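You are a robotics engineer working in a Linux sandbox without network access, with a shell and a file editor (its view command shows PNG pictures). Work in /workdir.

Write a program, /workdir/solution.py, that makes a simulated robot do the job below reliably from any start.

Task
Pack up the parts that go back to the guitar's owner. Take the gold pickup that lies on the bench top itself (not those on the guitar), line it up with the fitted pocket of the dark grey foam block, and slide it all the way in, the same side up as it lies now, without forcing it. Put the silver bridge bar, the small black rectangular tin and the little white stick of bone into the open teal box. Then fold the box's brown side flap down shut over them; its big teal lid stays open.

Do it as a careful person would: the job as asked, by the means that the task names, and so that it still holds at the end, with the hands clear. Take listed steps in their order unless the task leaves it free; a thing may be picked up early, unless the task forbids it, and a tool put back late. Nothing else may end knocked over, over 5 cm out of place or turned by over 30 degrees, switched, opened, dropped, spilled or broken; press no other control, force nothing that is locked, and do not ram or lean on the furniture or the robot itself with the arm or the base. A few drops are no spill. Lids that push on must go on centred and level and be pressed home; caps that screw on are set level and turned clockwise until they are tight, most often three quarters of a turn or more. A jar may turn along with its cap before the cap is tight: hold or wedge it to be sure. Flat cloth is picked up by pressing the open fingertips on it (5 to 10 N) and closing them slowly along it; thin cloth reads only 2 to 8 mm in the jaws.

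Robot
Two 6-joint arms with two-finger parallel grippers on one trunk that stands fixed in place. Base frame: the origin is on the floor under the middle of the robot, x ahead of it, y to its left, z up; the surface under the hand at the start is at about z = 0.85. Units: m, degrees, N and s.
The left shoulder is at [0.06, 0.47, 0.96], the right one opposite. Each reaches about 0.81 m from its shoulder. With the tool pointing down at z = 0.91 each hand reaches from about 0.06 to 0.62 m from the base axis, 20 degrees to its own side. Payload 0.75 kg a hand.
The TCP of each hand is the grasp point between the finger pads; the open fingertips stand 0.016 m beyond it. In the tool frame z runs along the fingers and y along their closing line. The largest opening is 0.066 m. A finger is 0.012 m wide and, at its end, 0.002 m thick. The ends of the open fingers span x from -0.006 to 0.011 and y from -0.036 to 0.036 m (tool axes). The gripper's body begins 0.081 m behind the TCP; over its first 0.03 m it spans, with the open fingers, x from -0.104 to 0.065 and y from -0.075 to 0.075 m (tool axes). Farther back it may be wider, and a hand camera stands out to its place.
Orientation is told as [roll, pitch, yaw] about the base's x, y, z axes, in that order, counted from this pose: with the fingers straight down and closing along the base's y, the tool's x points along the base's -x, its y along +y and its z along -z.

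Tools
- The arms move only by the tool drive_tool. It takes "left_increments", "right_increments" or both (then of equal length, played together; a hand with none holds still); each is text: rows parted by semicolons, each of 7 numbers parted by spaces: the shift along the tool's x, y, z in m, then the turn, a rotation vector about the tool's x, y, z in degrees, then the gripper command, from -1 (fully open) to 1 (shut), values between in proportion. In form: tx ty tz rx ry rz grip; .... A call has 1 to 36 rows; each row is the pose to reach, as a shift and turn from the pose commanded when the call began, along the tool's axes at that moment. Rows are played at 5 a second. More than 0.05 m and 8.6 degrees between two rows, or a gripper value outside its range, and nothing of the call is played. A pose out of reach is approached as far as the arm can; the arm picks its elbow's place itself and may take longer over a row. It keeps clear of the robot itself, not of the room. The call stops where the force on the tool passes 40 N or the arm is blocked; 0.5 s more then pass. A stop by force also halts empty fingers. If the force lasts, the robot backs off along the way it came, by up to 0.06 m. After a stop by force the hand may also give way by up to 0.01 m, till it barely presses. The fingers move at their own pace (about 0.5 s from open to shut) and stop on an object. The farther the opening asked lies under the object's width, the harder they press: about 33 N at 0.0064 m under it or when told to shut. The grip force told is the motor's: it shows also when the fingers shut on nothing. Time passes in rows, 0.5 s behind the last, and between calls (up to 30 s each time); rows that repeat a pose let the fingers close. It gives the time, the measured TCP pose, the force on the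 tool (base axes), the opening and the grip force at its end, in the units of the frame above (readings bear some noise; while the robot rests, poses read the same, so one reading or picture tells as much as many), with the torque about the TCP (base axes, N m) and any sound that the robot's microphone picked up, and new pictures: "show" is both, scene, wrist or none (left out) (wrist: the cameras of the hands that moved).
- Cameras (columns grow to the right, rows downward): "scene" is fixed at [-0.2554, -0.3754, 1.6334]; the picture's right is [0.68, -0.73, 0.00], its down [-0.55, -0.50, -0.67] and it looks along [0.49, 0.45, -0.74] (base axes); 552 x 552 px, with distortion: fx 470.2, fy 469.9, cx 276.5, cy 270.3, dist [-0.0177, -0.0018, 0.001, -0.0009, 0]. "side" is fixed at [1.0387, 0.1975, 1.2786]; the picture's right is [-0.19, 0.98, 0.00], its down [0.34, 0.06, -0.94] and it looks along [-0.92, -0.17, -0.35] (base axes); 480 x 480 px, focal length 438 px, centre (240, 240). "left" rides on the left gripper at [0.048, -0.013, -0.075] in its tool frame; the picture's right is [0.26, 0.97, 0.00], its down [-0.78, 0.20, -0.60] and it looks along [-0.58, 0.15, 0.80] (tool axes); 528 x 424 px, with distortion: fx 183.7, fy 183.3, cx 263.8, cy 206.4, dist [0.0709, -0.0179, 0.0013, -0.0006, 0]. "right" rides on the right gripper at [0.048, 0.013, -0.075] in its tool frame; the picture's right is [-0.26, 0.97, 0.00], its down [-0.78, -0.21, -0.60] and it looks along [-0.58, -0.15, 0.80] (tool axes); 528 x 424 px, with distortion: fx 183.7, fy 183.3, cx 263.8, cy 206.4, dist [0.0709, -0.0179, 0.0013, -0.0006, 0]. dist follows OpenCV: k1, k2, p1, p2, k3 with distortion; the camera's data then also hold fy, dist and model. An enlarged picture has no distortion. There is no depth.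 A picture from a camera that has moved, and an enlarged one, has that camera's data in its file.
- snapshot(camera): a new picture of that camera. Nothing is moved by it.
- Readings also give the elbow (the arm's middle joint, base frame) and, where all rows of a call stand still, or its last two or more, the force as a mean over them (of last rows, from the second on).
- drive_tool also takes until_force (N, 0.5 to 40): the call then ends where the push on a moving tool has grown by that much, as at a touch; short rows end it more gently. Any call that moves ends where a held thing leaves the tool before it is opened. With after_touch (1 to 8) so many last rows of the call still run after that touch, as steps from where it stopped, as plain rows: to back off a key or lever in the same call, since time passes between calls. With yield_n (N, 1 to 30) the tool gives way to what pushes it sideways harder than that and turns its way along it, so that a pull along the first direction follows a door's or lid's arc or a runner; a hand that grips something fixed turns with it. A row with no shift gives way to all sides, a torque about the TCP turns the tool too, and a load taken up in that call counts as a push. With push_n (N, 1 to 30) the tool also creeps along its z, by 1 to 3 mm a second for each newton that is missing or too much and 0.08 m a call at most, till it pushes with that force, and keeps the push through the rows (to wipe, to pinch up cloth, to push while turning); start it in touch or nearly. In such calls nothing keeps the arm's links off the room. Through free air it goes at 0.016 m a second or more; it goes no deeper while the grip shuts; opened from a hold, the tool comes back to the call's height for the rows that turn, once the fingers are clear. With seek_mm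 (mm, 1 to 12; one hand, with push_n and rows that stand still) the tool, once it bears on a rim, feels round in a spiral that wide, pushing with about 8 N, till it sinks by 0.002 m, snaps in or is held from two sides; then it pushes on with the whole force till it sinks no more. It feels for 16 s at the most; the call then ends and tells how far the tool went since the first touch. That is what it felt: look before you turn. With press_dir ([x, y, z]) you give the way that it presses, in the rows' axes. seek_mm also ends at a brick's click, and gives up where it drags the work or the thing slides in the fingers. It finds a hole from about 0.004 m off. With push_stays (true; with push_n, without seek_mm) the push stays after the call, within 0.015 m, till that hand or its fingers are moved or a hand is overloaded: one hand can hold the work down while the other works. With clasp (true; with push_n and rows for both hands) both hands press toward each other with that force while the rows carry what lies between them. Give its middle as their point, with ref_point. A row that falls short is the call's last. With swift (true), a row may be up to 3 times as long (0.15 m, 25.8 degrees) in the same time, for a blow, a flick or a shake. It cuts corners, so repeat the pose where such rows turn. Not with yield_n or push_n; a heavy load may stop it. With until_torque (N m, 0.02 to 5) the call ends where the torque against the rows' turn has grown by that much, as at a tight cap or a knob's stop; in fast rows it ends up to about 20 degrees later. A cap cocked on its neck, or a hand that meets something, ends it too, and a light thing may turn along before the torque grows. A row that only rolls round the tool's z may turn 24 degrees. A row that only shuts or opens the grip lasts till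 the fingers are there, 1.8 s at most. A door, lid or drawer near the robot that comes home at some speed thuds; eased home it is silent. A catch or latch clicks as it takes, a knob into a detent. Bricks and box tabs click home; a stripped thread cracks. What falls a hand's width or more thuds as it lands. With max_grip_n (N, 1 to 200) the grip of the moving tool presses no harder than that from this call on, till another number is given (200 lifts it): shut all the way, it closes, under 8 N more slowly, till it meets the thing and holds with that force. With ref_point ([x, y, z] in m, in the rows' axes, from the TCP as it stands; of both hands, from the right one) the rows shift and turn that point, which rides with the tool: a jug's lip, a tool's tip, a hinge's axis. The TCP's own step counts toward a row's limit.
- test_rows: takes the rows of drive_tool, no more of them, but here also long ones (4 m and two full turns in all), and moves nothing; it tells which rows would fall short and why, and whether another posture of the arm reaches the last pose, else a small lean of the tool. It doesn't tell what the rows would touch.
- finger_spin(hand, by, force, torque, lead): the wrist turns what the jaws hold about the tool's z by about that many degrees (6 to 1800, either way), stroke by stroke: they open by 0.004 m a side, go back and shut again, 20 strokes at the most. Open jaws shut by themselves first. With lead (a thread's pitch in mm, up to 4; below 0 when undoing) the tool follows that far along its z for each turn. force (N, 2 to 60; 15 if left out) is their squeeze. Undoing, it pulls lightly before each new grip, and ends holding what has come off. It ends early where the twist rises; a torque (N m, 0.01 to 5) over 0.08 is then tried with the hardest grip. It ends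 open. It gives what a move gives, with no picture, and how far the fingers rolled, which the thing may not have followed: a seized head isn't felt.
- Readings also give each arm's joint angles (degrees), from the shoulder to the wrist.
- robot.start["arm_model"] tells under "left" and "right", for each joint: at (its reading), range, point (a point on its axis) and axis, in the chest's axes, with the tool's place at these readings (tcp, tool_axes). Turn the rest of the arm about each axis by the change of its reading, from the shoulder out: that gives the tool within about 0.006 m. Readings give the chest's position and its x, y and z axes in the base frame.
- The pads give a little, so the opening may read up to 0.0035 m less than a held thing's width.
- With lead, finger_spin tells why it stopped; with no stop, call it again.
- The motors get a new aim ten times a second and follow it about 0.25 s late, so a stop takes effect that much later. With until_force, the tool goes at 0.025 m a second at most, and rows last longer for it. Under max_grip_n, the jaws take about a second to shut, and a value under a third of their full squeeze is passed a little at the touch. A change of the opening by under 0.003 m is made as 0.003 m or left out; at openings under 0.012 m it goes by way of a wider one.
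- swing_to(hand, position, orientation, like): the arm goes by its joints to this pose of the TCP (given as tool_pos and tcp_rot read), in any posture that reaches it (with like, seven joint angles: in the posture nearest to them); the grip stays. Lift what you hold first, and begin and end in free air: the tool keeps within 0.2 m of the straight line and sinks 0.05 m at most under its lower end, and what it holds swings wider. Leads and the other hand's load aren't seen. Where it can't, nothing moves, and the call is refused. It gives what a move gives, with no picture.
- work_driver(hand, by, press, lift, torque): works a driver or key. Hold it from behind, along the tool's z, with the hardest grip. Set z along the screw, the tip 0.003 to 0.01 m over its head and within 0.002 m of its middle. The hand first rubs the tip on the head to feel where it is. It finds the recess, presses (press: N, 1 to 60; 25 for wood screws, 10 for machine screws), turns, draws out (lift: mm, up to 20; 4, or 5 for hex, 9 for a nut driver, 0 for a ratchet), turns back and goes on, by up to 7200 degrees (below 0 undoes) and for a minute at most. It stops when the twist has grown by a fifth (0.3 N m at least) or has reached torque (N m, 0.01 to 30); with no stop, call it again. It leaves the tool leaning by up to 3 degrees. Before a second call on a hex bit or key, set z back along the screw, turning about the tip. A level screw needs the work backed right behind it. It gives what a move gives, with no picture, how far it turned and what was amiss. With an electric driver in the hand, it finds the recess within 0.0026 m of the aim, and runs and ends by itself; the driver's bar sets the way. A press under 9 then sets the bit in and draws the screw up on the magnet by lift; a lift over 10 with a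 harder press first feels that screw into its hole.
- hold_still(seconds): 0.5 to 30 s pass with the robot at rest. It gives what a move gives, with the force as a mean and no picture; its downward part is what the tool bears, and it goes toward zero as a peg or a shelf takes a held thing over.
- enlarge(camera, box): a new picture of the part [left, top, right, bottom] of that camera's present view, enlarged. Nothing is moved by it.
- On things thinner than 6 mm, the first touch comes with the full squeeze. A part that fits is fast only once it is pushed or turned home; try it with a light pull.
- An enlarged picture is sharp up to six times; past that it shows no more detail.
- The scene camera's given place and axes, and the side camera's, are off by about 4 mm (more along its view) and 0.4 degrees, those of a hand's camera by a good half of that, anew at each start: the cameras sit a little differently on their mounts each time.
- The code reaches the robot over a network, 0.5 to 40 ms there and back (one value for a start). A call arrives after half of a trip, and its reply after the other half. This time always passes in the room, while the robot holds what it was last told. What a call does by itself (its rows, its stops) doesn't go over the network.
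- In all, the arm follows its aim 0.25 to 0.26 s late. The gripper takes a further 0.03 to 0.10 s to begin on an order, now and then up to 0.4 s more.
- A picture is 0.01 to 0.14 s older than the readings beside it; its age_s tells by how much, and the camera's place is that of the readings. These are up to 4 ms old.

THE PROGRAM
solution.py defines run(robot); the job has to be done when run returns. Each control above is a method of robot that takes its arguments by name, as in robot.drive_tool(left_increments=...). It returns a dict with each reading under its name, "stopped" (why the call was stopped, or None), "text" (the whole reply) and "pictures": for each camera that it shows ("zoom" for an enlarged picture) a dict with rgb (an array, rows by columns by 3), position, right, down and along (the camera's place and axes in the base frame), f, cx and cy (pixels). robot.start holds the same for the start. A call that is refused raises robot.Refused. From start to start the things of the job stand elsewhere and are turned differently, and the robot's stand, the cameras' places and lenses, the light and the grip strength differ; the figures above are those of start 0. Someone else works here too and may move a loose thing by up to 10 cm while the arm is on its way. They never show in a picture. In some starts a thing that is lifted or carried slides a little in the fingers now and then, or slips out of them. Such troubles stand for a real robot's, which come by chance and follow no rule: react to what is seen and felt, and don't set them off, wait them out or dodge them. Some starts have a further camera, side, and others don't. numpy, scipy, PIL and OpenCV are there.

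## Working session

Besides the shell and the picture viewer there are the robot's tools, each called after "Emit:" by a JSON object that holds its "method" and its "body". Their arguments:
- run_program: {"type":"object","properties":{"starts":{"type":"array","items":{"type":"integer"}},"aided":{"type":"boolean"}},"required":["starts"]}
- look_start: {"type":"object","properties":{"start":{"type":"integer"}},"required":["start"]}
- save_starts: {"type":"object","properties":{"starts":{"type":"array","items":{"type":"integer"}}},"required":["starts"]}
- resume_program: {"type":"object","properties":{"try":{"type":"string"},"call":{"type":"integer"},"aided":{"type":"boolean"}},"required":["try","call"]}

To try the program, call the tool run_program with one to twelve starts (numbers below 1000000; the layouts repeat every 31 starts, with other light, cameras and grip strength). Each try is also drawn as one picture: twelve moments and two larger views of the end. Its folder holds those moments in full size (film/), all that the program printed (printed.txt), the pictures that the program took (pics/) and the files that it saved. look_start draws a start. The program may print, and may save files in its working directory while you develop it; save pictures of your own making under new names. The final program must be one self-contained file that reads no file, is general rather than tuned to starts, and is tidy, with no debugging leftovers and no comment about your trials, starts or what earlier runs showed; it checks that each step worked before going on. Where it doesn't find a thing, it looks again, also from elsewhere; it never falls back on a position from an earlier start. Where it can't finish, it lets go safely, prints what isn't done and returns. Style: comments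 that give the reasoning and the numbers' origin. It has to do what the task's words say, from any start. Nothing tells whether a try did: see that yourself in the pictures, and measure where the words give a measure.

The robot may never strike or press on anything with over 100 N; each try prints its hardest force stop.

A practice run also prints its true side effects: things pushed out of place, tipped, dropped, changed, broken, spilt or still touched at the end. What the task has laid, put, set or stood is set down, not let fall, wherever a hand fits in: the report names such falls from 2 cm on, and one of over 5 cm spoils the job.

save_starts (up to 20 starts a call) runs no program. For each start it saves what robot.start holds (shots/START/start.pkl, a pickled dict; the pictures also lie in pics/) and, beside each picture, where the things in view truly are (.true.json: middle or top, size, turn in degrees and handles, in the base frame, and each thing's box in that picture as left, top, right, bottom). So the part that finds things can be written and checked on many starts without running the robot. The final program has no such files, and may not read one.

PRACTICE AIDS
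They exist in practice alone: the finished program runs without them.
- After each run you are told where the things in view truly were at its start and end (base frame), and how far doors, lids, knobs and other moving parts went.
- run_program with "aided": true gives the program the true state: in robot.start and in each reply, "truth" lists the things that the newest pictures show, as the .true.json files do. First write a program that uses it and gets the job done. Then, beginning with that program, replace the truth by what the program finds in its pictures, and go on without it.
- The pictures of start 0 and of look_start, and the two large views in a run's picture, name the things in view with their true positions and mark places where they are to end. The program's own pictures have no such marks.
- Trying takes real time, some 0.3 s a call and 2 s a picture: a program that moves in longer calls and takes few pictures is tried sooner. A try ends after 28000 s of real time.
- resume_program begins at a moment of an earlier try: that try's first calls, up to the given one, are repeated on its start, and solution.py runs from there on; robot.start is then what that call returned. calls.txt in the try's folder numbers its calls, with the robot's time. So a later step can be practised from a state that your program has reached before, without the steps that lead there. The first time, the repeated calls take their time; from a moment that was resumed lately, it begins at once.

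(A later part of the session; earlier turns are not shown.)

```bash
cd /workdir && wc -l src/*.py && cat src/a_head.py src/b_arm.py
```

```text
   68 src/a_head.py
  196 src/b_arm.py
  247 src/c_view.py
  153 src/d_things.py
  227 src/e_hand.py
  150 src/f_plan.py
  185 src/g_eyes.py
  358 src/h_job.py
 1584 total
import numpy as np
import cv2
from scipy.optimize import least_squares
from scipy.spatial.transform import Rotation

TABLE = 0.85  # height of the bench top
MM = 0.001
DEG = np.pi / 180
WIDE_OPEN = 0.066


class Trouble(Exception):
    """A step did not work out; the text says why."""


# ----------------------------------------------------------------------------
# Poses are 4 x 4 matrices. Every helper also takes whole stacks of them.
# ----------------------------------------------------------------------------

def shift(x=0.0, y=0.0, z=0.0):
    x, y, z = np.broadcast_arrays(x, y, z)
    pose = np.tile(np.eye(4), x.shape + (1, 1))
    pose[..., 0, 3], pose[..., 1, 3], pose[..., 2, 3] = x, y, z
    return pose


def turn(axis, angle):
    i, j = {"x": (1, 2), "y": (2, 0), "z": (0, 1)}[axis]
    pose = np.tile(np.eye(4), np.shape(angle) + (1, 1))
    pose[..., i, i] = pose[..., j, j] = np.cos(angle)
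    pose[..., j, i], pose[..., i, j] = np.sin(angle), -np.sin(angle)
    return pose


def flat(x, y, yaw, z=TABLE):
    """Pose of a thing that lies level."""
    return shift(x, y, z) @ turn("z", yaw)


def nudge(step):
    """Pose from three shifts and a rotation vector."""
    pose = shift(*step[:3])
    pose[:3, :3] = Rotation.from_rotvec(step[3:]).as_matrix()
    return pose


def as_step(pose):
    """The reverse of nudge."""
    return np.concatenate([pose[..., :3, 3], Rotation.from_matrix(pose[..., :3, :3]).as_rotvec()], -1)


def carry(pose, points):
    return points @ np.swapaxes(pose[..., :3, :3], -1, -2) + pose[..., None, :3, 3]


def yaw_of(pose):
    return np.arctan2(pose[..., 1, 0], pose[..., 0, 0])


def grid(*axes):
    """Every combination of the given values, as one flat array per axis."""
    return [a.ravel() for a in np.meshgrid(*axes, indexing="ij")]


inverse = np.linalg.inv
CORNERS = np.transpose(grid(*[(-1, 1)] * 3))  # of a cube
DOWN = turn("y", np.pi)  # the tool at roll, pitch, yaw = 0
TIP = shift(3 * MM, 0, 16 * MM)  # the middle between the fingertips, in the tool frame


# ----------------------------------------------------------------------------
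# The arm
# ----------------------------------------------------------------------------

class Arm:
    """One arm in joint angles: waist, shoulder, elbow, forearm roll, wrist, spin.

    The motors read some degrees beside the true angles. That offset is found
    with the hand camera (calibrate); every pose outside this class is a true one.
    """

    # The told ranges less a margin; elbow and wrist stay clear of straight,
    # where the robot could flip into another posture.
    LOW = np.array([-150, -65, 14, -80, 14, -163]) * DEG
    HIGH = np.array([150, 76, 150, 80, 117, 163]) * DEG
    # Friction holds a joint about this far behind its command, whichever way it goes.
    BAND = np.array([0.12, 0.95, 0.4, 0.1, 0.15, 0.1]) * DEG
    # Usual size of the six joint offsets and of the shoulder's and elbow's sag.
    OFFSET_SPREAD = np.array([0.8, 1.1, 1.4, 2.5, 2.5, 3, 0.7, 0.8]) * DEG

    def __init__(self, robot, side):
        self.robot, self.side = robot, side
        model = robot.start["arm_model"][side]
        shoulder, elbow, wrist = np.array(model["point"])[[1, 3, 5]]
        self.shoulder = shoulder + robot.start["chest position"]
        self.links = [np.linalg.norm(d) for d in
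                      (elbow - shoulder, wrist - elbow, model["tcp"] - wrist)]
        self.offset = np.zeros(8)
        self.opening = WIDE_OPEN
        self.note(robot.start)
        self.command = self.motors.copy()
        # A motor rests droop + band * slack short of its command; slack is the way it went last.
        self.slack = np.zeros(6)
        self.lags = np.c_[np.zeros(6), self.BAND]  # droop and band, for each joint
        self.lag_covariance = np.array([np.diag([0.5 * DEG, band / 4]) ** 2 for band in self.BAND])
        self.studies = {}  # for each thing looked at to calibrate: where it was thought to be, and the looks

    def frames(self, q):
        """Poses of the forearm (at the elbow) and of the tool."""
        q = np.moveaxis(q, -1, 0)
        forearm = (shift(*self.shoulder) @ turn("z", q[0]) @ turn("y", q[1])
                   @ shift(z=self.links[0]) @ turn("y", q[2]))
        return forearm, (forearm @ shift(z=self.links[1]) @ turn("z", q[3])
                         @ turn("y", q[4]) @ turn("z", q[5]) @ shift(z=self.links[2]))

    def pose_at(self, q):
        return self.frames(q)[1]

    def joints_for(self, pose):
        """Closed-form inverse kinematics; too far a pose gives a straight elbow."""
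        a, b, c = self.links
        x, y, z = np.moveaxis(pose[..., :3, 3] - c * pose[..., :3, 2] - self.shoulder, -1, 0)
        waist = np.arctan2(y, x)
        elbow = np.arccos(np.clip((x * x + y * y + z * z - a * a - b * b) / (2 * a * b), -1, 1))
        lean = np.arctan2(np.hypot(x, y), z) - np.arctan2(b * np.sin(elbow), a + b * np.cos(elbow))
        m = turn("y", -lean - elbow) @ turn("z", -waist) @ pose
        return np.stack([waist, lean, elbow, np.arctan2(m[..., 1, 2], m[..., 0, 2]),
                         np.arccos(np.clip(m[..., 2, 2], -1, 1)),
                         np.arctan2(m[..., 2, 1], -m[..., 2, 0])], -1)

    def error(self, q, offset=None):
        """True angles less motor angles. Sag grows with the link's lever."""
        offset = self.offset if offset is None else offset
        fore = np.sin(q[..., 1] + q[..., 2])
        error = np.zeros_like(q) + offset[:6]
        error[..., 1] += offset[6] * (np.sin(q[..., 1]) + fore - 1.3)
        error[..., 2] += offset[7] * (fore - 0.9)
        return error

    def spare(self, q):
        """How far the joint nearest to a limit is from it; below 0 is out of reach."""
        motors = q - self.error(q)
        return np.minimum(motors - self.LOW, self.HIGH - motors).min(-1)

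    @property
    def q(self):
        return self.motors + self.error(self.motors)

    @property
    def pose(self):
        return self.pose_at(self.q)

    def note(self, reply):
        self.read = shift(*reply[self.side + "_tool_pos"])
        self.read[:3, :3] = Rotation.from_euler(
            "xyz", reply[self.side + "_tcp_rot"], degrees=True).as_matrix() @ DOWN[:3, :3]
        self.motors = self.joints_for(self.read)
        self.width = reply[self.side + "_width"]

    def play(self, commands):
        """One drive_tool call through the given motor angles."""
        back = inverse(self.pose_at(self.command))
        steps = as_step(back @ self.pose_at(np.array(commands)))
        grip = np.clip(1 - 2 * self.opening / WIDE_OPEN, -1, 1)
        rows = "; ".join(" ".join(f"{v:.5f}" for v in (*s[:3], *s[3:] / DEG, grip)) for s in steps)
        try:
            reply = self.robot.drive_tool(**{self.side + "_increments": rows})
        except self.robot.Refused as refusal:
            raise Trouble(f"a move of the {self.side} arm was refused ({refusal})")
        self.note(reply)
        self.command = commands[-1]
        if reply["stopped"]:
            self.command, self.slack = self.motors, np.zeros(6)
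            raise Trouble(f"the {self.side} arm was stopped ({reply['stopped']})")

    def set_opening(self, opening):
        self.opening = opening
        self.play([self.command] * 2)

    def subdivide(self, path, stride):
        """Even steps along a path of joint angles: stride metres or 7 degrees at most."""
        fine = np.vstack([path[0], *(np.linspace(a, b, 20)[1:] for a, b in zip(path, path[1:]))])
        poses = self.pose_at(fine)
        moved, turned = np.linalg.norm(as_step(inverse(poses[:-1]) @ poses[1:]).reshape(-1, 2, 3), axis=2).T
        length = np.r_[0, np.cumsum(np.maximum(moved / stride, turned / (7 * DEG)) + 1e-9)]
        marks = np.linspace(0, length[-1], int(length[-1]) + 2)
        return np.stack([np.interp(marks, length, joint) for joint in fine.T], 1)

    def follow(self, path, stride=0.025, free=True):
        """Go through the true joint angles of path, stride metres a row.

        What is left over after a free move is made up for from then on. A move into
        contact teaches nothing: the soft arm just presses, with 1 to 4 N for each
        millimetre that it is held back.
        """
        aims = self.subdivide(np.vstack([self.q, path]), stride)
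        ease = np.array([[0.6], [0.9], [1]])  # so that the joints do not coast past the end
        aims = np.vstack([aims[1:-1], aims[-2] + ease * (aims[-1] - aims[-2])])
        aims -= self.error(aims - self.error(aims))
        for part in np.array_split(aims, -(-len(aims) // 22)):  # 22 rows turn under 180 degrees
            before, commands = self.motors, []
            for last, aim in zip([before, *part], part):
                self.slack = np.clip(self.slack + (aim - last) / (0.03 * DEG), -1, 1)
                commands.append(aim + self.lags[:, 0] + self.lags[:, 1] * self.slack)
            self.play(commands)
            if free:
                self.learn(aim - self.motors, np.abs(self.motors - before)[:3].max())

    def learn(self, left_over, travelled):
        """One Kalman step for each joint. The band is steady; the droop drifts with the posture."""
        way = np.c_[np.ones(6), self.slack]
        self.lag_covariance[:, 0, 0] += (0.1 * DEG + 0.007 * travelled) ** 2
        gain = (self.lag_covariance @ way[..., None])[..., 0]
        gain /= ((gain * way).sum(1, keepdims=True) + (0.1 * DEG) ** 2)
        self.lags += gain * np.clip(left_over, -1.5 * DEG, 1.5 * DEG)[:, None]
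        self.lag_covariance -= gain[..., None] * (way[:, None] @ self.lag_covariance)

    def miss(self, q):
        """From the fingertips to where they would be at q."""
        return (self.pose_at(q) @ TIP - self.pose @ TIP)[:3, 3]

    def settle(self, q, within=MM):
        for _ in range(4):
            if np.linalg.norm(self.miss(q)) < within:
                break
            self.follow([q], 0.005)

    def touch_down(self, q):
        """Go on to q, where something may be met; returns how far above q the tool stays.

        Friction can hold the tool some millimetres short just as a touch does, so a
        miss of that size is pushed once more, by 4 mm at the most.
        """
        self.follow([q], 0.005, free=False)
        above = -self.miss(q)[2]
        if 1.2 * MM < above < 12 * MM:
            self.follow([q + (q - self.q) * min(1, 4 * MM / above)], 0.005, free=False)
        return -self.miss(q)[2]

    def calibrate(self):
        """Find the offsets with which all looks at a thing show it lying level in one place.

        A look holds the motor angles, the thing's pose in the tool frame and its
        covariance. No look can tell the waist's offset, so each thing is tied loosely to
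        where it was thought to be. Returns the offsets, and of the thing that was
        studied last its pose and its looks' worst miss in standard deviations.
        """
        anchors, groups = zip(*self.studies.values())
        motors, seen, covariance = (np.array(part) for part in zip(*(look for looks in groups for look in looks)))
        group = np.repeat(range(len(groups)), [len(looks) for looks in groups])
        whiten = inverse(np.linalg.cholesky(covariance))

        def poses(offset):
            return self.pose_at(motors + self.error(motors, offset)) @ seen

        def misses(v):
            places = v[8:].reshape(-1, 3)
            steps = whiten @ as_step(inverse(poses(v[:8])) @ flat(*places.T)[group])[..., None]
            strays = np.arctan((places[:, :2] - anchors) / (8 * MM)) / np.sqrt(len(groups))
            return np.r_[strays.ravel(), v[:8] / self.OFFSET_SPREAD, steps.ravel()]

        rough = poses(self.offset)[np.searchsorted(group, range(len(groups)))]
        fit = least_squares(misses, np.r_[self.offset, np.c_[rough[:, :2, 3], yaw_of(rough)].ravel()], x_scale=0.01)
        return fit.x[:8], flat(*fit.x[-3:]), np.abs(fit.fun[-6 * len(groups[-1]):]).max()
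```

```bash
cd /workdir && cat src/h_job.py
```

```text
# ----------------------------------------------------------------------------
# The job
# ----------------------------------------------------------------------------

# Views for calibration: share of the usual distance, and outward lean, sideways lean and spin in degrees.
STUDY_VIEWS = [(1.35, 0, 0, 0), (0.9, -10, 22, 60), (0.9, -10, -22, -70), (0.8, 25, 0, -20),
               (1.1, 10, 15, -40), (1.1, 10, -15, 40), (1.25, 0, 0, 90)]
TRIES = 10
SHUT = 6 * DEG  # the angle of a flap that lies flat is measured to about 2 degrees


class Job:
    def __init__(self, robot):
        self.cameras = [Camera(robot, name) for name in ("scene", "side") if name in robot.start["pictures"]]
        self.things = make_things(bench_edge(self.cameras[0].plain))
        self.box, self.foam, self.pickup, *self.parts = self.things
        self.left, self.right = (Hand(robot, side, self.things) for side in ("left", "right"))
        self.hand = self.left  # only one hand is over the work at a time

    # ---- Getting ready

    def rest_posture(self, hand):
        """Drawn in before its own shoulder, above the box's lid and out of the other's way."""
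        return hand.joints_for(shift(0.25, 1.05 * hand.shoulder[1], TABLE + 0.25) @ DOWN)

    def park(self):
        hand = self.hand
        if hand.load:
            self.put_back()
        hand.travel(self.rest_posture(hand))
        hand.set_opening(WIDE_OPEN)

    def use(self, hand):
        if hand is not self.hand:
            self.park()
            self.hand = hand
        if not hand.calibrated:
            self.study(self.foam if hand is self.left else self.box, 4)
        return hand

    def wake(self):
        """Rise clear of the lid, whose place is not known yet, and find the cameras' true seats."""
        for self.hand in (self.right, self.left):
            hand = self.hand
            hand.follow([next(hand.exits(hand.q, TABLE + 0.27))[1], self.rest_posture(hand)])
            fingers = hand.sight_fingers()
            if fingers.support > ENOUGH:
                hand.mount = inverse(fingers.pose) @ hand.mount

    def survey(self):
        """A first idea of where the things lie; each is looked at closely before it is touched."""
        for thing in self.things:
            for camera in self.cameras:
                if thing.pose is None:
                    thing.pose = self.overlook(thing, thing.zone, camera)
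        if self.box.pose is None:  # nothing low may be approached before the tall lid is found
            self.locate(self.box)

    def study(self, thing, count):
        """Look at a thing from several sides. That the looks must agree calibrates the arm there."""
        hand, looks = self.hand, []
        if thing.pose is None:
            self.locate(thing)
        anchor = thing.pose[:2, 3]
        for share, *angles in STUDY_VIEWS:
            hand.travel(hand.vantage(thing.marks(), share * thing.distance, *angles, ignore=[thing]))
            look = as_look(hand, thing, spot(hand, thing, 0.08) or self.locate(thing))
            for looks in (looks + [look], [look]):  # it may have been moved, or a look was wrong
                hand.studies[thing] = anchor, looks
                offset, pose, worst = hand.calibrate()
                if worst < 6:
                    break
            hand.offset, thing.pose = offset, pose
            if len(looks) == count:
                hand.calibrated, thing.seen_by = True, hand
                return
        del hand.studies[thing]
        raise Trouble(f"the {hand.side} hand's looks at the {thing.name} do not agree")

    def prepare(self, hand, thing, count):
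        """The arm's errors change across the bench, so it is calibrated wherever it is to work."""
        self.use(hand)
        if thing not in hand.studies:
            self.study(thing, count)

    # ---- Looking

    def overlook(self, thing, zone, camera):
        """Search the zone with a fixed camera."""
        def look(points):
            view = camera.zoom(points)
            self.left.hide_arm(view)
            self.right.hide_arm(view)
            return view

        return sweep(thing, self.things, zone, look)

    def scan(self, thing, point, distance):
        """Search the bench around the point with the hand's camera."""
        try:
            posture = self.hand.vantage(np.array([[*point[:2], TABLE + 0.01]]), distance, ignore=[thing])
        except Trouble:
            return None
        self.hand.travel(posture)
        return sweep(thing, self.things, around(point, 0.55 * distance), self.hand.look, self.hand)

    def guesses(self, thing):
        """Places where the thing may be: where it was, then wherever a camera finds its like."""
        last = thing.pose
        yield last
        if last is not None:  # it is moved by 10 cm at the most, and seldom bounces farther
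            yield self.scan(thing, last[:3, 3], 0.25)
        zone = thing.zone + [(0, 0.04), (-0.08, 0.08)]
        for camera in self.cameras:
            yield self.overlook(thing, zone, camera)
        points = np.transpose(grid(zone[0].mean() + np.array([-0.08, 0.08]),
                                   np.linspace(*zone[1] + (0.08, -0.08), 4), [TABLE]))
        if thing is not self.box and self.box.pose is not None:  # in it, and under its lid and flap
            sides = np.array([(0, 0, 0), (1, 0, 0), (-1, 0, 0), (0, 1, 0), (0, -1, 0)])
            points = np.vstack([points, carry(self.box.pose, 0.09 * sides)])
        middle = zone.mean(1) if last is None else last[:2, 3]
        for point in sorted(points, key=lambda point: np.linalg.norm(point[:2] - middle)):
            yield self.scan(thing, point, 0.2 if thing.small else 0.26)

    def inspect(self, thing, radius):
        """Go and look closely at the thing's supposed place. Returns the sighting or None."""
        try:
            posture = self.hand.vantage(thing.marks(), thing.distance, ignore=[thing])
        except Trouble:
            return None
        self.hand.travel(posture)
        return spot(self.hand, thing, radius)

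    def locate(self, thing):
        """A fresh, close sighting of the thing."""
        hand, last = self.hand, thing.pose
        fit = last is not None and hand.faces(thing) and spot(hand, thing)
        if fit:
            return fit
        for guess in self.guesses(thing):
            if guess is not None:
                thing.pose, thing.seen_by = guess, None
                fit = self.inspect(thing, 0.05)
                if fit:
                    return fit
                thing.pose = last
        thing.pose = None if thing.small else last
        raise Trouble(f"the {thing.name} is not to be seen")

    def check_stayed(self, thing, planned):
        """A look on the way: someone may have moved the thing since the plan was made."""
        hand, posture = self.hand, self.hand.q
        seen = spot(hand, thing)
        stepped_back = not seen and thing is self.box  # from close above, the fingers may hide its rim
        if not (self.inspect(thing, 0.1) if stepped_back else seen):
            if hand.load:  # nothing is carried about on a search
                self.put_back()
            self.locate(thing)
            raise Trouble(f"the {thing.name} had to be looked for")
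        if apart(thing, thing.pose, planned) > 12 * MM:
            raise Trouble(f"the {thing.name} is not where it was")
        if stepped_back:
            hand.travel(posture)

    def in_box(self, part):
        return part.pose is not None and over(self.box, part.pose[None, :3, 3])[0]

    # ---- Taking and letting go

    def take(self, thing, onward=None):
        hand, planned = self.hand, thing.pose
        grasp, width = plan_grasp(hand, thing, onward)
        hand.set_opening(width + FINGER_ROOM)
        hand.travel(hand.joints_for(planned @ grasp @ shift(z=-HOVER[0])))
        for height in HOVER[2:4]:
            if not spot(hand, thing) or apart(thing, thing.pose, planned) > 12 * MM:
                raise Trouble(f"the {thing.name} is not where it was")
            hand.go_straight([thing.pose @ grasp @ shift(z=-height)])
        hand.settle(hand.joints_for(thing.pose @ grasp @ shift(z=-HOVER[3])))
        if hand.touch_down(hand.joints_for(thing.pose @ grasp)) > 5 * MM:
            raise Trouble(f"the fingers landed on something at the {thing.name}")
        hand.set_opening(0)
        thing.handled = True
        if not max(width - 5 * MM, MM) < hand.width < width + 4 * MM:  # the pads give by up to 3.5 mm
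            raise Trouble(f"the fingers missed the {thing.name}")
        hand.load, hand.hold, hand.origin = thing, inverse(grasp), thing.pose @ grasp
        thing.pose, thing.fallen = None, False
        hand.go_straight(hand.origin @ shift(z=-np.array([0.015, LIFT])))

    def let_go(self, floor):
        """Open the fingers a little; the load stays below them, on a floor of that height."""
        hand = self.hand
        hand.set_opening(min(max(hand.width + RELEASE + 2 * MM, 13 * MM), WIDE_OPEN))
        hand.load.pose, hand.load.seen_by = level(hand.pose @ hand.hold, floor), None
        hand.load = None

    def put_back(self):
        """Set the load down where it was taken."""
        hand = self.hand
        above = hand.origin @ shift(z=-LIFT)
        floor = (hand.origin @ hand.hold)[2, 3]
        hand.travel(hand.joints_for(above))
        hand.touch_down(hand.joints_for(hand.origin))
        self.let_go(floor)
        hand.go_straight([above])

    # ---- The steps

    def seat_pickup(self):
        hand, foam, pickup = self.use(self.left), self.foam, self.pickup

        def onward(hold):
            try:
                return plan_seating(hand, foam, hold)[1]
            except Trouble:
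                return np.inf

        if not hand.load:
            if pickup.handled and is_seated(hand, pickup, self.locate(foam).pose):
                return
            self.locate(pickup)
            self.take(pickup, onward)
        try:
            sight_load(hand)
            way, _ = plan_seating(hand, foam, hand.hold)
        except Trouble:  # it has slid too far in the fingers: take it afresh
            self.put_back()
            raise
        planned = foam.pose
        hand.travel(hand.joints_for(planned @ way[0] @ inverse(hand.hold)))
        for step in way[1:3]:  # the camera sees pocket and pickup together, so its own errors cancel
            self.check_stayed(foam, planned)
            sight_load(hand)
            tool = foam.pose @ step @ inverse(hand.hold)
            hand.go_straight([tool], 0.005)
            hand.settle(hand.joints_for(tool))
        tools = foam.pose @ way @ inverse(hand.hold)
        hand.go_straight(tools[3:-1], 0.002, free=False)
        hand.touch_down(hand.joints_for(tools[-1]))
        if height_in_pocket(sight_load(hand), foam.pose) > (FOAM_TOP - 2.5) * MM:
            raise Trouble("the pickup has not entered the pocket")
        self.let_go(TABLE + POCKET_FLOOR * MM)
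        hand.draw_back(0.05)
        if not is_seated(hand, pickup, self.locate(foam).pose):
            raise Trouble("the pickup has not slid all the way in")

    def pack(self, part):
        hand, box = self.use(self.right), self.box
        if hand.load not in (None, part):
            self.put_back()
        if not hand.load:
            self.locate(part)
            if self.in_box(part) and not part.fallen:
                return
            part.fallen = False  # what fell into the box gets one try at being laid down properly
            self.take(part)
        path, planned = plan_placing(hand, box), box.pose
        hand.travel(hand.joints_for(planned @ path[0]))
        self.check_stayed(box, planned)
        hand.go_straight(box.pose @ path[:-1])
        if hand.touch_down(hand.joints_for(box.pose @ path[-1])) > 12 * MM:
            raise Trouble(f"the {part.name} has not reached the box's floor")
        self.let_go(TABLE + BOX_FLOOR * MM)
        hand.go_straight(box.pose @ path[-2::-1])
        hand.set_opening(hand.opening + 0.015)
        self.locate(part)
        if not self.in_box(part):
            raise Trouble(f"the {part.name} is not in the box")

    def look_at_flap(self):
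        """Its angle, seen from a slant across the hinge, where the height of its edge shows."""
        hand, box = self.hand, self.box
        hand.set_opening(WIDE_OPEN)
        for slant in (20, -20, 0):
            across = (hand.heading(box.pose[:3, 3]).T @ box.pose)[:2, 0]
            hand.travel(hand.vantage(box.marks(), 0.14, *slant * across * np.sign(across[0]), ignore=[box]))
            angle = flap_angle(hand, box)
            if angle is not None:
                return angle
        self.locate(box)
        raise Trouble("the flap cannot be made out")

    def fold_flap(self):
        box, angle = self.box, self.look_at_flap()
        if angle < SHUT:
            return
        hand, path = plan_folding((self.hand, self.left if self.hand is self.right else self.right), box, angle)
        if hand is not self.hand:
            self.use(hand)
            self.look_at_flap()
        planned = box.pose
        hand.set_opening(0)
        hand.travel(hand.joints_for(planned @ path[0]))
        self.check_stayed(box, planned)
        hand.go_straight(box.pose @ path[:3])
        hand.go_straight(box.pose @ path[3:], 0.006, free=False)
        hand.play([hand.command] * 4)  # a moment for the fold to set
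        box.shape, box.solids = box_shape(0), box_solids(0)
        hand.draw_back(0.04)
        if self.look_at_flap() > SHUT:
            raise Trouble("the flap is not shut")

    # ---- Trying again

    def recover(self):
        """After trouble: note a lost load, and draw back from whatever is near."""
        hand = self.hand
        if hand.load:
            hand.set_opening(0)
            if hand.width < 2 * MM:
                hand.load.fallen = True
                self.let_go(TABLE)
        elif hand.opening == 0 and hand.width > MM:  # shut on something that it should not hold
            hand.set_opening(min(hand.width + FINGER_ROOM, WIDE_OPEN))
        depth = TABLE + 0.085 - hand.pose[2, 3]
        if depth > 0:
            hand.draw_back(depth)
        if not hand.load and hand.clearance(hand.q[None], WIDE_OPEN) > 0:
            hand.set_opening(WIDE_OPEN)  # out of the camera's way

    def persist(self, step, *arguments, tries=TRIES):
        """Repeat a step till it works. Each step starts from what it finds."""
        for attempt in range(tries + 1):
            try:
                if attempt:
                    self.recover()
                if attempt < tries:
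                    step(*arguments)
                    return True
            except Trouble as trouble:
                print(f"Trouble: {trouble}.")
        return False

    def run(self):
        """Returns what is not done."""
        self.persist(self.wake)
        self.persist(self.survey, tries=2)
        self.persist(self.prepare, self.left, self.box, 2, tries=2)
        self.persist(self.prepare, self.left, self.pickup, 3, tries=2)
        undone = [] if self.persist(self.seat_pickup) else ["the pickup is not seated in the foam"]
        for part in self.parts:  # all three are seen closely first, so that taking one does not knock another
            self.persist(self.prepare, self.right, part, 3, tries=2)
        # The second round looks at each part once more before the flap hides it.
        packed = {part: self.persist(self.pack, part, tries=tries) for tries in (TRIES, 2) for part in self.parts}
        undone += [f"the {part.name} is not seen in the box" for part in self.parts if not packed[part]]
        left_out = self.hand.load or any(part.pose is not None and not self.in_box(part) for part in self.parts)
        if left_out or not self.persist(self.fold_flap):
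            undone.append("the flap is not shut")
        if not self.persist(self.park, tries=3):
            undone.append("the hand is not clear")
        return undone


def run(robot):
    undone = Job(robot).run()
    print("Not done: " + "; ".join(undone) + "." if undone else "Done.")
```

```bash
cd /workdir && cat src/c_view.py src/d_things.py
```

```text
# ----------------------------------------------------------------------------
# Pictures, and fitting the edges of a known shape to them
# ----------------------------------------------------------------------------

def camera_pose(picture):
    pose = shift(*picture["position"])
    axes = np.array([picture["right"], picture["down"], picture["along"]], float).T
    pose[:3, :3] = Rotation.from_matrix(axes).as_matrix()
    return pose


class View:
    """An enlarged picture, which is a plain pinhole one, with its camera's pose."""

    def __init__(self, picture, pose):
        self.image = cv2.GaussianBlur(picture["rgb"].astype(np.float32), (0, 0), 0.8)
        self.size = np.array(self.image.shape[1::-1])
        self.focal, self.centre = picture["f"], np.array([picture["cx"], picture["cy"]])
        self.pose = pose
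        self.free = np.ones(self.image.shape[:2], np.uint8)  # 0 where something is in the way

    def pixels(self, points):
        local = (points - self.pose[:3, 3]) @ self.pose[:3, :3]
        return local[..., :2] / np.maximum(local[..., 2:], MM) * self.focal + self.centre

    def scale(self, point):
        """Pixels per metre at that point."""
        return self.focal / max((point - self.pose[:3, 3]) @ self.pose[:3, 2], 0.02)

    def bench_x(self):
        """For each pixel, the x at which its ray meets the bench top."""
        u, v = np.meshgrid(*((np.arange(n) - c) / self.focal for n, c in zip(self.size, self.centre)))
        x, _, z = np.tensordot(self.pose[:3, :3], [u, v, np.ones_like(u)], 1)
        return self.pose[0, 3] + x * (TABLE - self.pose[2, 3]) / np.minimum(z, -1e-6)

    def hide(self, points):
        hull = cv2.convexHull(np.clip(self.pixels(points), -20000, 20000).astype(np.int32))
        cv2.fillConvexPoly(self.free, hull, 0)

    def shows(self, pixels):
        return (look_up(self.free, pixels) > 0) & (np.abs(pixels - self.size / 2) < self.size / 2 - 3).all(-1)


class Camera:
    def __init__(self, robot, name):
        self.robot, self.name = robot, name
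        picture = robot.start["pictures"][name]
        self.plain = View(picture, camera_pose(picture))

    def zoom(self, points):
        """An enlarged picture that just holds the points, as far as they are in sight."""
        size = self.plain.size
        pixels = np.clip(self.plain.pixels(points), 0, size)
        low, high = pixels.min(0), pixels.max(0)
        extent = size * np.clip(((high - low) / size).max(), 1 / 6, 0.9)  # sharp up to six times
        corner = np.clip((low + high - extent) / 2, 0, size - extent)
        reply = self.robot.enlarge(camera=self.name, box=[int(v) for v in (*corner, *corner + extent)])
        return View(reply["pictures"]["zoom"], self.plain.pose)


def look_up(image, pixels):
    column, row = np.moveaxis((pixels + 0.5).astype(np.int32), -1, 0)
    return image[np.clip(row, 0, image.shape[0] - 1), np.clip(column, 0, image.shape[1] - 1)]


# A paint says how the logarithms of red, green and blue rise on stepping onto a face,
# in either of two ways. Steps of logarithms do not change with exposure or colour
# cast. The weights make a clear edge come to about 1.
BRIGHTER, REDDER, GREENER = np.array([(1, 1, 1), (5, 0, -5), (-4, 4, 0)])
PAINTS = np.array([(1.3 * BRIGHTER, -1.3 * BRIGHTER),
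                   (-0.6 * BRIGHTER, 0.3 * BRIGHTER),  # the floor behind it may be darker still
                   (2 * BRIGHTER, 2 * BRIGHTER),
                   (REDDER, BRIGHTER),  # the card's inside may be lit to white
                   (REDDER, GREENER),  # gold is greener than the bench's wooden edge
                   (GREENER, GREENER),
                   (-0.6 * BRIGHTER, -GREENER),  # black is no darker than teal, but less green
                   (0.5 * BRIGHTER, -0.5 * BRIGHTER)], np.float32)  # a mirror may be either
ANY, DARK, LIGHT, BROWN, GOLD, TEAL, BLACK, SILVER = range(8)


class Shape:
    """A thing as painted flat faces (given in mm), sampled along their edges.

    An edge counts only where another paint or the background lies beyond it, which
    keeps the many inner edges of the small parts out. Blanks only hide other faces.
    """

    def __init__(self, faces, blanks=(), spacing=1.2):
        self.tolerance = 0.4 * spacing * MM
        samples, triangles = [], []
        for index, (corners, paint) in enumerate([*faces, *blanks]):
            corners = np.array(corners, float)
            triangles += [(*corners[0], *b, *c, index, paint) for b, c in zip(corners[1:], corners[2:])]
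            for a, b in zip(corners, np.roll(corners, -1, 0)) if index < len(faces) else ():
                length = np.linalg.norm(b - a)
                along, inward = (b - a) / length, corners.mean(0) - a
                inward -= along * (inward @ along)
                samples += [(*point, *along, *inward / np.linalg.norm(inward), index, paint)
                            for point in np.linspace(a, b, 2 * round(length / spacing) + 1)[1::2]]
        samples, triangles = np.array(samples), np.array(triangles)
        self.points, self.along, self.inward = samples[:, :3] * MM, samples[:, 3:6], samples[:, 6:9]
        self.face, self.paint = samples[:, 9:].T.astype(int)
        self.triangles = triangles[:, :9].reshape(-1, 3, 3) * MM
        self.owners = np.vstack([triangles[:, 9:], [-1, -1]])  # face and paint; last: background

    def first_hit(self, eye, points):
        """Face and paint that each ray from eye meets first (Moeller-Trumbore)."""
        a, b, c = np.moveaxis(self.triangles, 1, 0)
        rays, across = points - eye, np.cross(eye - a, b - a)
        det = rays @ np.cross(c - a, b - a).T + 1e-30
        u, v = rays @ np.cross(c - a, eye - a).T / det, rays @ across.T / det
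        far = ((c - a) * across).sum(-1) / det
        far = np.where((u >= 0) & (v >= 0) & (u + v <= 1) & (far > 0), far, np.inf)
        return self.owners[np.c_[far, np.full(len(far), 1e9)].argmin(1)].T

    def edges(self, view, pose):
        """The edge points that count in this view, their paints, and the way onto their face."""
        eye = (inverse(pose) @ view.pose)[:3, 3]
        across = np.cross(self.along, self.points - eye)
        across /= np.linalg.norm(across, axis=1, keepdims=True) + 1e-12
        across *= np.where((across * self.inward).sum(1, keepdims=True) < 0, -1, 1)
        own = self.first_hit(eye, self.points + 0.5 * MM * self.inward)[0] == self.face
        counts = own & (self.first_hit(eye, self.points - self.tolerance * across)[1] != self.paint)
        return self.points[counts], self.paint[counts], self.along[counts], across[counts]


def find_edges(view, shape, pose, reach):
    """Search across each edge of the shape, reach metres each way, for the picture's edge.

    Gives the shape's points, the edge normals and edge pixels, and how clear each edge is.
    """
    edges = shape.edges(view, pose)
    shown = view.shows(view.pixels(carry(pose, edges[0])))
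    points, paint, along, across = (part[shown] for part in edges)
    if not len(points):
        return points, np.zeros((0, 2)), np.zeros((0, 2)), np.zeros(0)
    at, along, across = (view.pixels(carry(pose, points + 0.1 * MM * d)) for d in (0, along, across))
    along = (along - at) / (np.linalg.norm(along - at, axis=1, keepdims=True) + 1e-9)
    normal = along[:, ::-1] * [1, -1]
    normal *= np.where(((across - at) * normal).sum(1, keepdims=True) < 0, -1, 1)
    span = int(np.clip(np.ceil(reach * view.scale(pose[:3, 3])), 2, 60))
    wide = max(4, span // 2)  # half pixels; a far search looks for broad steps, not for print
    steps = np.arange(-2 * span - wide, 2 * span + wide + 1) / 2
    line = at[:, None] + normal[:, None] * steps[:, None]
    profile = np.mean([cv2.remap(view.image, (line + side * along[:, None]).astype(np.float32), None,
                                 cv2.INTER_LINEAR, borderMode=cv2.BORDER_REPLICATE)
                       for side in (-2, 0, 2)], 0)

    def step(values, half):
        return np.roll(values, -half, 1)[:, wide:-wide] - np.roll(values, half, 1)[:, wide:-wide]

    slope = np.sqrt((step(profile, 1) ** 2).mean(-1))  # grey levels a pixel
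    levels = np.log(profile + 10) @ PAINTS[paint].swapaxes(1, 2)
    rise = np.minimum(step(levels, 4), step(levels, wide)).max(-1)
    clear = np.minimum(slope, 25) * np.where(np.isin(paint, (ANY, SILVER))[:, None], 1, np.clip(rise / 0.3, 0, 1))
    # Silver's spots are far clearer than its outline and must not draw it inward.
    clear[paint == SILVER] = np.minimum(clear[paint == SILVER], 6) * np.exp(-0.3 * steps[wide:-wide] / span)
    # Gold has inner edges close to its outline: take the first change of hue from outside.
    hue = profile[..., :1] - profile[..., 1:]
    change = np.minimum(np.maximum.accumulate(np.abs(hue - hue[:, :1]).max(-1), 1), 30)
    slope[paint == GOLD] = clear[paint == GOLD] = 1.5 * step(change, 1)[paint == GOLD]
    steps, rows = steps[wide:-wide], np.arange(len(points))
    best = (clear * np.exp(-(steps / span) ** 2)).argmax(1).clip(1, len(steps) - 2)
    weight = np.clip((clear[rows, best] - 1.5) / 3, 0, 1)
    for _ in range(4):  # the leaning toward near edges has shifted the peak: climb back
        best = (best - 1 + np.argmax([slope[rows, best + k] for k in (-1, 0, 1)], 0)).clip(1, len(steps) - 2)
    left, peak, right = (slope[rows, best + k] for k in (-1, 0, 1))
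    between = np.clip(0.25 * (right - left) / (np.abs(2 * peak - left - right) + 1e-6), -0.25, 0.25)
    return points, normal, at + normal * (steps[best] + between)[:, None], weight


class Sighting:
    """A shape fitted to a view, starting from a guess that is trusted to within doubt.

    doubt: standard deviations of three shifts and three turns in the shape's own axes.
    Leaves pose, its covariance, and support: the share of edge points that were found.
    """

    def __init__(self, view, shape, guess, doubt, reach, least=0.2):
        self.view, self.shape, self.guess, self.pose = view, shape, guess, guess
        prior = np.diag(1 / np.square(doubt))
        for span in np.geomspace(reach, 0.6 * MM, 7):
            points, normal, found, weight = find_edges(view, shape, self.pose, span)
            scale = view.scale(self.pose[:3, 3])
            noise = max(0.5, 0.2 * span * scale)
            for _ in range(4):  # Gauss-Newton steps with Cauchy weights
                to_camera = inverse(view.pose) @ self.pose
                x, y, z = carry(to_camera, points).T
                miss = ((found - view.pixels(carry(self.pose, points))) * normal).sum(1)
                pull = np.c_[normal, -(normal[:, 0] * x + normal[:, 1] * y) / z]
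                pull = pull * (view.focal / z)[:, None] @ to_camera[:3, :3]
                jacobian = np.c_[pull, np.cross(points, pull)]
                # Neighbouring points share their errors: about five count as one.
                weighted = jacobian.T * weight / (noise ** 2 + miss ** 2) / 5
                self.covariance = inverse(weighted @ jacobian + prior)
                self.pose = self.pose @ nudge(self.covariance @ (
                    weighted @ miss - prior @ as_step(inverse(guess) @ self.pose)))
        self.points = points
        self.found = (np.abs(miss) < max(1.0, shape.tolerance * scale)) & (weight > 0.3)
        self.support = self.found.sum() / max(len(points), least * len(shape.points))


def likely_poses(view, shape, cells, yaws, grain, count):
    """Try the shape lying level on every cell at every yaw; return the best few poses and scores.

    Each edge is probed a grain inside and a grain outside for the step of its paint.
    """
    cells = cells[view.shows(view.pixels(cells))]
    if not len(cells):
        return []
    blur = 0.3 * grain * view.scale(cells.mean(0))
    smooth = np.log(cv2.GaussianBlur(view.image, (0, 0), blur) + 10)
    levels = (smooth @ PAINTS.swapaxes(1, 2)[:, None]).transpose(3, 1, 2, 0)
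    # The silver bar is best told by its dark spots: contrast in every direction at once.
    spots = cv2.cornerMinEigenVal(smooth.mean(-1), int(3 * blur) * 2 + 1)
    levels[..., SILVER] += np.minimum(12 * blur * np.sqrt(np.abs(spots)), 1)
    levels = levels.reshape(2, -1)
    projection = (np.array([[view.focal, 0, view.centre[0]], [0, view.focal, view.centre[1]], [0, 0, 1]])
                  @ view.pose[:3, :3].T).T
    scores = np.zeros((len(cells), len(yaws)))
    patches = (cells[:, :2] // 0.12) @ [100, 1]  # within a patch the same edges show
    for patch in np.unique(patches):
        near = patches == patch
        origins = ((cells[near] - view.pose[:3, 3]) @ projection).T.astype(np.float32)[..., None]
        for k, yaw in enumerate(yaws):
            edges = shape.edges(view, shift(*cells[near].mean(0)) @ turn("z", yaw))
            points, paint, _, across = (part[::len(part) // 40 + 1] for part in edges)
            rise, shown = 0, True
            for side in (1, -1):
                probes = carry(turn("z", yaw), points + side * grain * across) @ projection
                u, v, w = origins + probes.T.astype(np.float32)[:, None]
                u, v = (u / w + 0.5).astype(np.int32), (v / w + 0.5).astype(np.int32)
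                index = v * view.size[0] + u
                shown &= (u >= 0) & (u < view.size[0]) & (v >= 0) & (v < view.size[1])
                shown &= view.free.take(index, mode="clip") > 0
                rise += side * levels.take(index * len(PAINTS) + paint, axis=1, mode="clip")
            rise = rise.max(0).clip(-0.5, 1)
            scores[near, k] = (rise * shown).sum(1) / np.maximum(shown.sum(1), 0.7 * len(points))
    poses = []
    for _ in range(count):
        cell, k = np.unravel_index(scores.argmax(), scores.shape)
        poses.append((shift(*cells[cell]) @ turn("z", yaws[k]), scores[cell, k]))
        scores[np.ix_(np.linalg.norm(cells - cells[cell], axis=1) < 4 * grain,
                      np.cos(yaws - yaws[k]) > 0.9)] = -1
    return poses


# ----------------------------------------------------------------------------
# The things, in mm, measured in enlarged pictures. Each has its origin on the
# bench under its middle, x along its length.
# ----------------------------------------------------------------------------

def rectangle(length, width, z, x=0.0, corner=0.0):
    """Level outline, with its corners cut off by corner."""
    a, b, c = length / 2, width / 2, corner
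    half = np.array([(a, c - b), (a, b - c), (a - c, b), (c - a, b)] if c else [(a, -b), (a, b)])
    return np.array([(x + u, v, z) for u, v in (*half, *-half)])


def walls(foot, top, paint):
    return [([foot[i - 1], foot[i], top[i], top[i - 1]], paint) for i in range(len(top))]


def block(top, paint):
    """The faces of a solid that reaches from the outline top down to the bench."""
    return [(top, paint)] + walls(np.multiply(top, (1, 1, 0)), top, paint)


def in_metres(frame):
    return np.c_[frame[:, :3], frame[:, 3] * (MM, MM, MM, 1)]


def slab(x, y, z, frame=np.eye(4)):
    """An obstacle that spans these ranges of the frame: its pose and its half sizes."""
    spans = np.array([x, y, z]) * MM
    return in_metres(frame) @ shift(*spans.mean(1)), np.ptp(spans, axis=1) / 2


class Thing:
    """grain: the step of a search for it. half_turn: it looks the same turned by 180 degrees.
    tipped: its shapes when it lies on a side.
    """

    def __init__(self, name, shape, size, grain, zone, solids=None, half_turn=True, tipped=()):
        self.name, self.zone, self.grain = name, np.array(zone), grain * MM
        self.shape, self.upright, self.tipped = shape, shape, tipped
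        self.upright_size = np.array(size) * MM
        length, width, height = size
        self.small = height < 15
        self.distance = (60 + 0.8 * length) * MM  # from the hand, for a close look
        self.solids = solids or [slab((-length / 2, length / 2), (-width / 2, width / 2), (0, height))]
        period = np.pi if half_turn else 2 * np.pi
        self.yaws = np.linspace(0, period, int(period * length / 2.5 / grain), endpoint=False)
        self.pose = None  # not found yet, or in a hand
        self.seen_by = None  # the hand whose camera gave the pose
        self.handled = False  # once it has been in a hand it may lie any way up
        self.fallen = False

    @property
    def size(self):
        return self.upright_size[[0, 2, 1]] if self.shape in self.tipped else self.upright_size

    def shapes(self):
        return [self.upright, *self.tipped] if self.handled and self.tipped else [self.shape]

    def marks(self):
        """Two points on its top that a camera should have in sight."""
        return carry(self.pose, self.size * [(-0.3, 0, 1), (0.3, 0, 1)])

    def outline(self, border=0.0):
        """Points that frame the thing for a picture."""
        return np.vstack([carry(self.pose, self.shape.points[::4]) + border * np.array(d)
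                          for d in ((1, 0, 0), (-1, 0, 0), (0, 1, 0), (0, -1, 0))])


# The box's flap hinges on its -x wall and its lid on its +y wall.
BOX_RIM, BOX_FLOOR = 56.5, 3.0
FLAP_HINGE = shift(-64.7, 0, 57)
FLAP = np.array([(-1.5, -63, 0.8), (61.7, -54.3, 0.8), (61.7, 51.9, 0.8), (-1.5, 62.5, 0.8)])
FLAP_OPEN = 126 * DEG
LID = shift(0, 66.9, 58) @ turn("z", -90 * DEG) @ turn("y", -118.2 * DEG)


def box_shape(flap_angle):
    rim = rectangle(130.2, 133.4, BOX_RIM)
    flap = carry(FLAP_HINGE @ turn("y", -flap_angle) @ shift(z=np.array([0, -0.3])), FLAP)
    lid = carry(LID, rectangle(138.7, 130, 1.9, x=66.35))
    tuck = carry(LID, np.array([(135.7, -62, 0), (135.7, 62, 0), (135.7, 62, -18), (135.7, -62, -18)]))
    lining = [(63.8, -65, BOX_FLOOR), (63.8, 65, BOX_FLOOR), (63.8, 65, 56.8), (63.8, -65, 56.8)]
    stripe = [(-65.1, -66.9, 0), (65.1, -66.9, 0), (65.1, -66.9, 7.1), (-65.1, -66.9, 7.1)]
    return Shape([*walls(rim * (1, 1, 0), rim, TEAL), (flap[0], TEAL), (flap[1], BROWN), (lid, TEAL),
                  (lining, BROWN), (stripe, BROWN)], [(rim * (1, 1, 0), TEAL), (tuck, TEAL)], spacing=3)


def box_solids(flap_angle):
    sides = [slab((-65, 65), (s * 64, s * 67), (0, 57)) for s in (1, -1)]
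    sides += [slab((s * 62, s * 65), (-67, 67), (0, 57)) for s in (1, -1)]
    return [*sides, slab((0, 136), (-65, 65), (-1, 2), LID), slab((133, 136), (-62, 62), (-19, 0), LID),
            slab((0, 62), (-62, 62), (-1, 1), FLAP_HINGE @ turn("y", -flap_angle))]


# The foam's origin is under the middle of its pocket.
FOAM_TOP, POCKET_FLOOR, POCKET = 24.6, 4.0, (71.6, 38.6)
FOAM_OUTLINE = [(-55.88, 59.49), (48.04, 65.89), (53.85, -58.8), (-45.62, -58.43)]
PICKUP_BODY = (70.0, 37.2, 17.4)


def foam_shape():
    pocket = [(rectangle(*POCKET, FOAM_TOP + 0.02), ANY), (rectangle(86.6, 13.9, FOAM_TOP + 0.01), ANY)]
    return Shape(block([(x, y, FOAM_TOP) for x, y in FOAM_OUTLINE], DARK) + pocket, spacing=1.8)


def pickup_shape():
    """It lies face down: two feet and the coiled cable stand up from its back."""
    top, cable = rectangle(70, 37.56, 17.4, corner=1.5), rectangle(72, 24, 25, corner=8)
    faces = [(top, GOLD), *walls(rectangle(69.8, 36.5, 0.5, corner=1.5), top, GOLD),
             *((rectangle(8.9, 12.2, 28.8, x), GOLD) for x in (-38, 38))]
    return Shape(faces, [(cable, GOLD), *walls(rectangle(68, 24, 17.4, corner=8), cable, GOLD)])


def bridge_shape():
    """A low bar with round ends and a post hole in each; its saddles stand inside the outline."""
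    holes = [(rectangle(4.4, 4.4, 10.05, x, corner=1.3), BLACK) for x in (-37.2, 37.2)]
    return Shape(block(rectangle(83, 12, 10, corner=3.5), SILVER) + holes, spacing=1.6)


def tipped_bridge_shape(side):
    """On its flank, with its six saddles sticking out toward that side."""
    saddles = [(rectangle(7.9, 3.8, 9, x) + (0, 5.1 * side, 0), SILVER) for x in np.linspace(-25.5, 25.5, 6)]
    return Shape(block(rectangle(82.5, 10.2, 11.5) - (0, 1.9 * side, 0), SILVER) + saddles, spacing=1.6)


def tin_shape():
    """Its lid overhangs a little."""
    top = rectangle(44.4, 31, 10)
    return Shape([(top, BLACK), *walls(rectangle(43.4, 29.6, 0), top, BLACK)], spacing=1.8)


def flap_shape(angle):
    """The flap's three free edges, in the frame of its hinge. Over the shady inside, its back looks light."""
    back, hinge = LIGHT if angle < 60 * DEG else TEAL, rectangle(20, 130, 0.8, x=-11.5)
    return Shape([(FLAP, back), (FLAP - (0, 0, 0.3), BROWN)], [(hinge, back), (hinge - (0, 0, 0.3), BROWN)], 2)


def make_things(edge):
    """A zone holds the ranges of x and y in which a thing is looked for first."""
    free = (edge - 0.01, edge + 0.29)  # from the bench's edge up to the guitar and its mat
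    right = (free, (-0.5, -0.02))
    return (Thing("box", box_shape(FLAP_OPEN), (130, 134, BOX_RIM), 7, (free, (-0.25, 0.15)),
                  box_solids(FLAP_OPEN), half_turn=False),
            Thing("foam block", foam_shape(), (108, 126, FOAM_TOP), 5, (free, (-0.03, 0.37)),
                  [slab((-55, 53), (-59, 65), (0, FOAM_TOP))], half_turn=False),
            Thing("pickup", pickup_shape(), (85, 37.2, 29), 4, (free, (0.15, 0.55))),
            Thing("bridge", bridge_shape(), (84, 12, 14), 3, right,
                  tipped=[tipped_bridge_shape(side) for side in (1, -1)]),
            Thing("tin", tin_shape(), (44, 30, 10), 3, right),
            Thing("bone", Shape(block(rectangle(43, 5, 8), LIGHT), spacing=1.5), (43, 5, 8), 2, right,
                  tipped=[Shape(block(rectangle(43, 7.7, 5), LIGHT), spacing=1.8)]))
```

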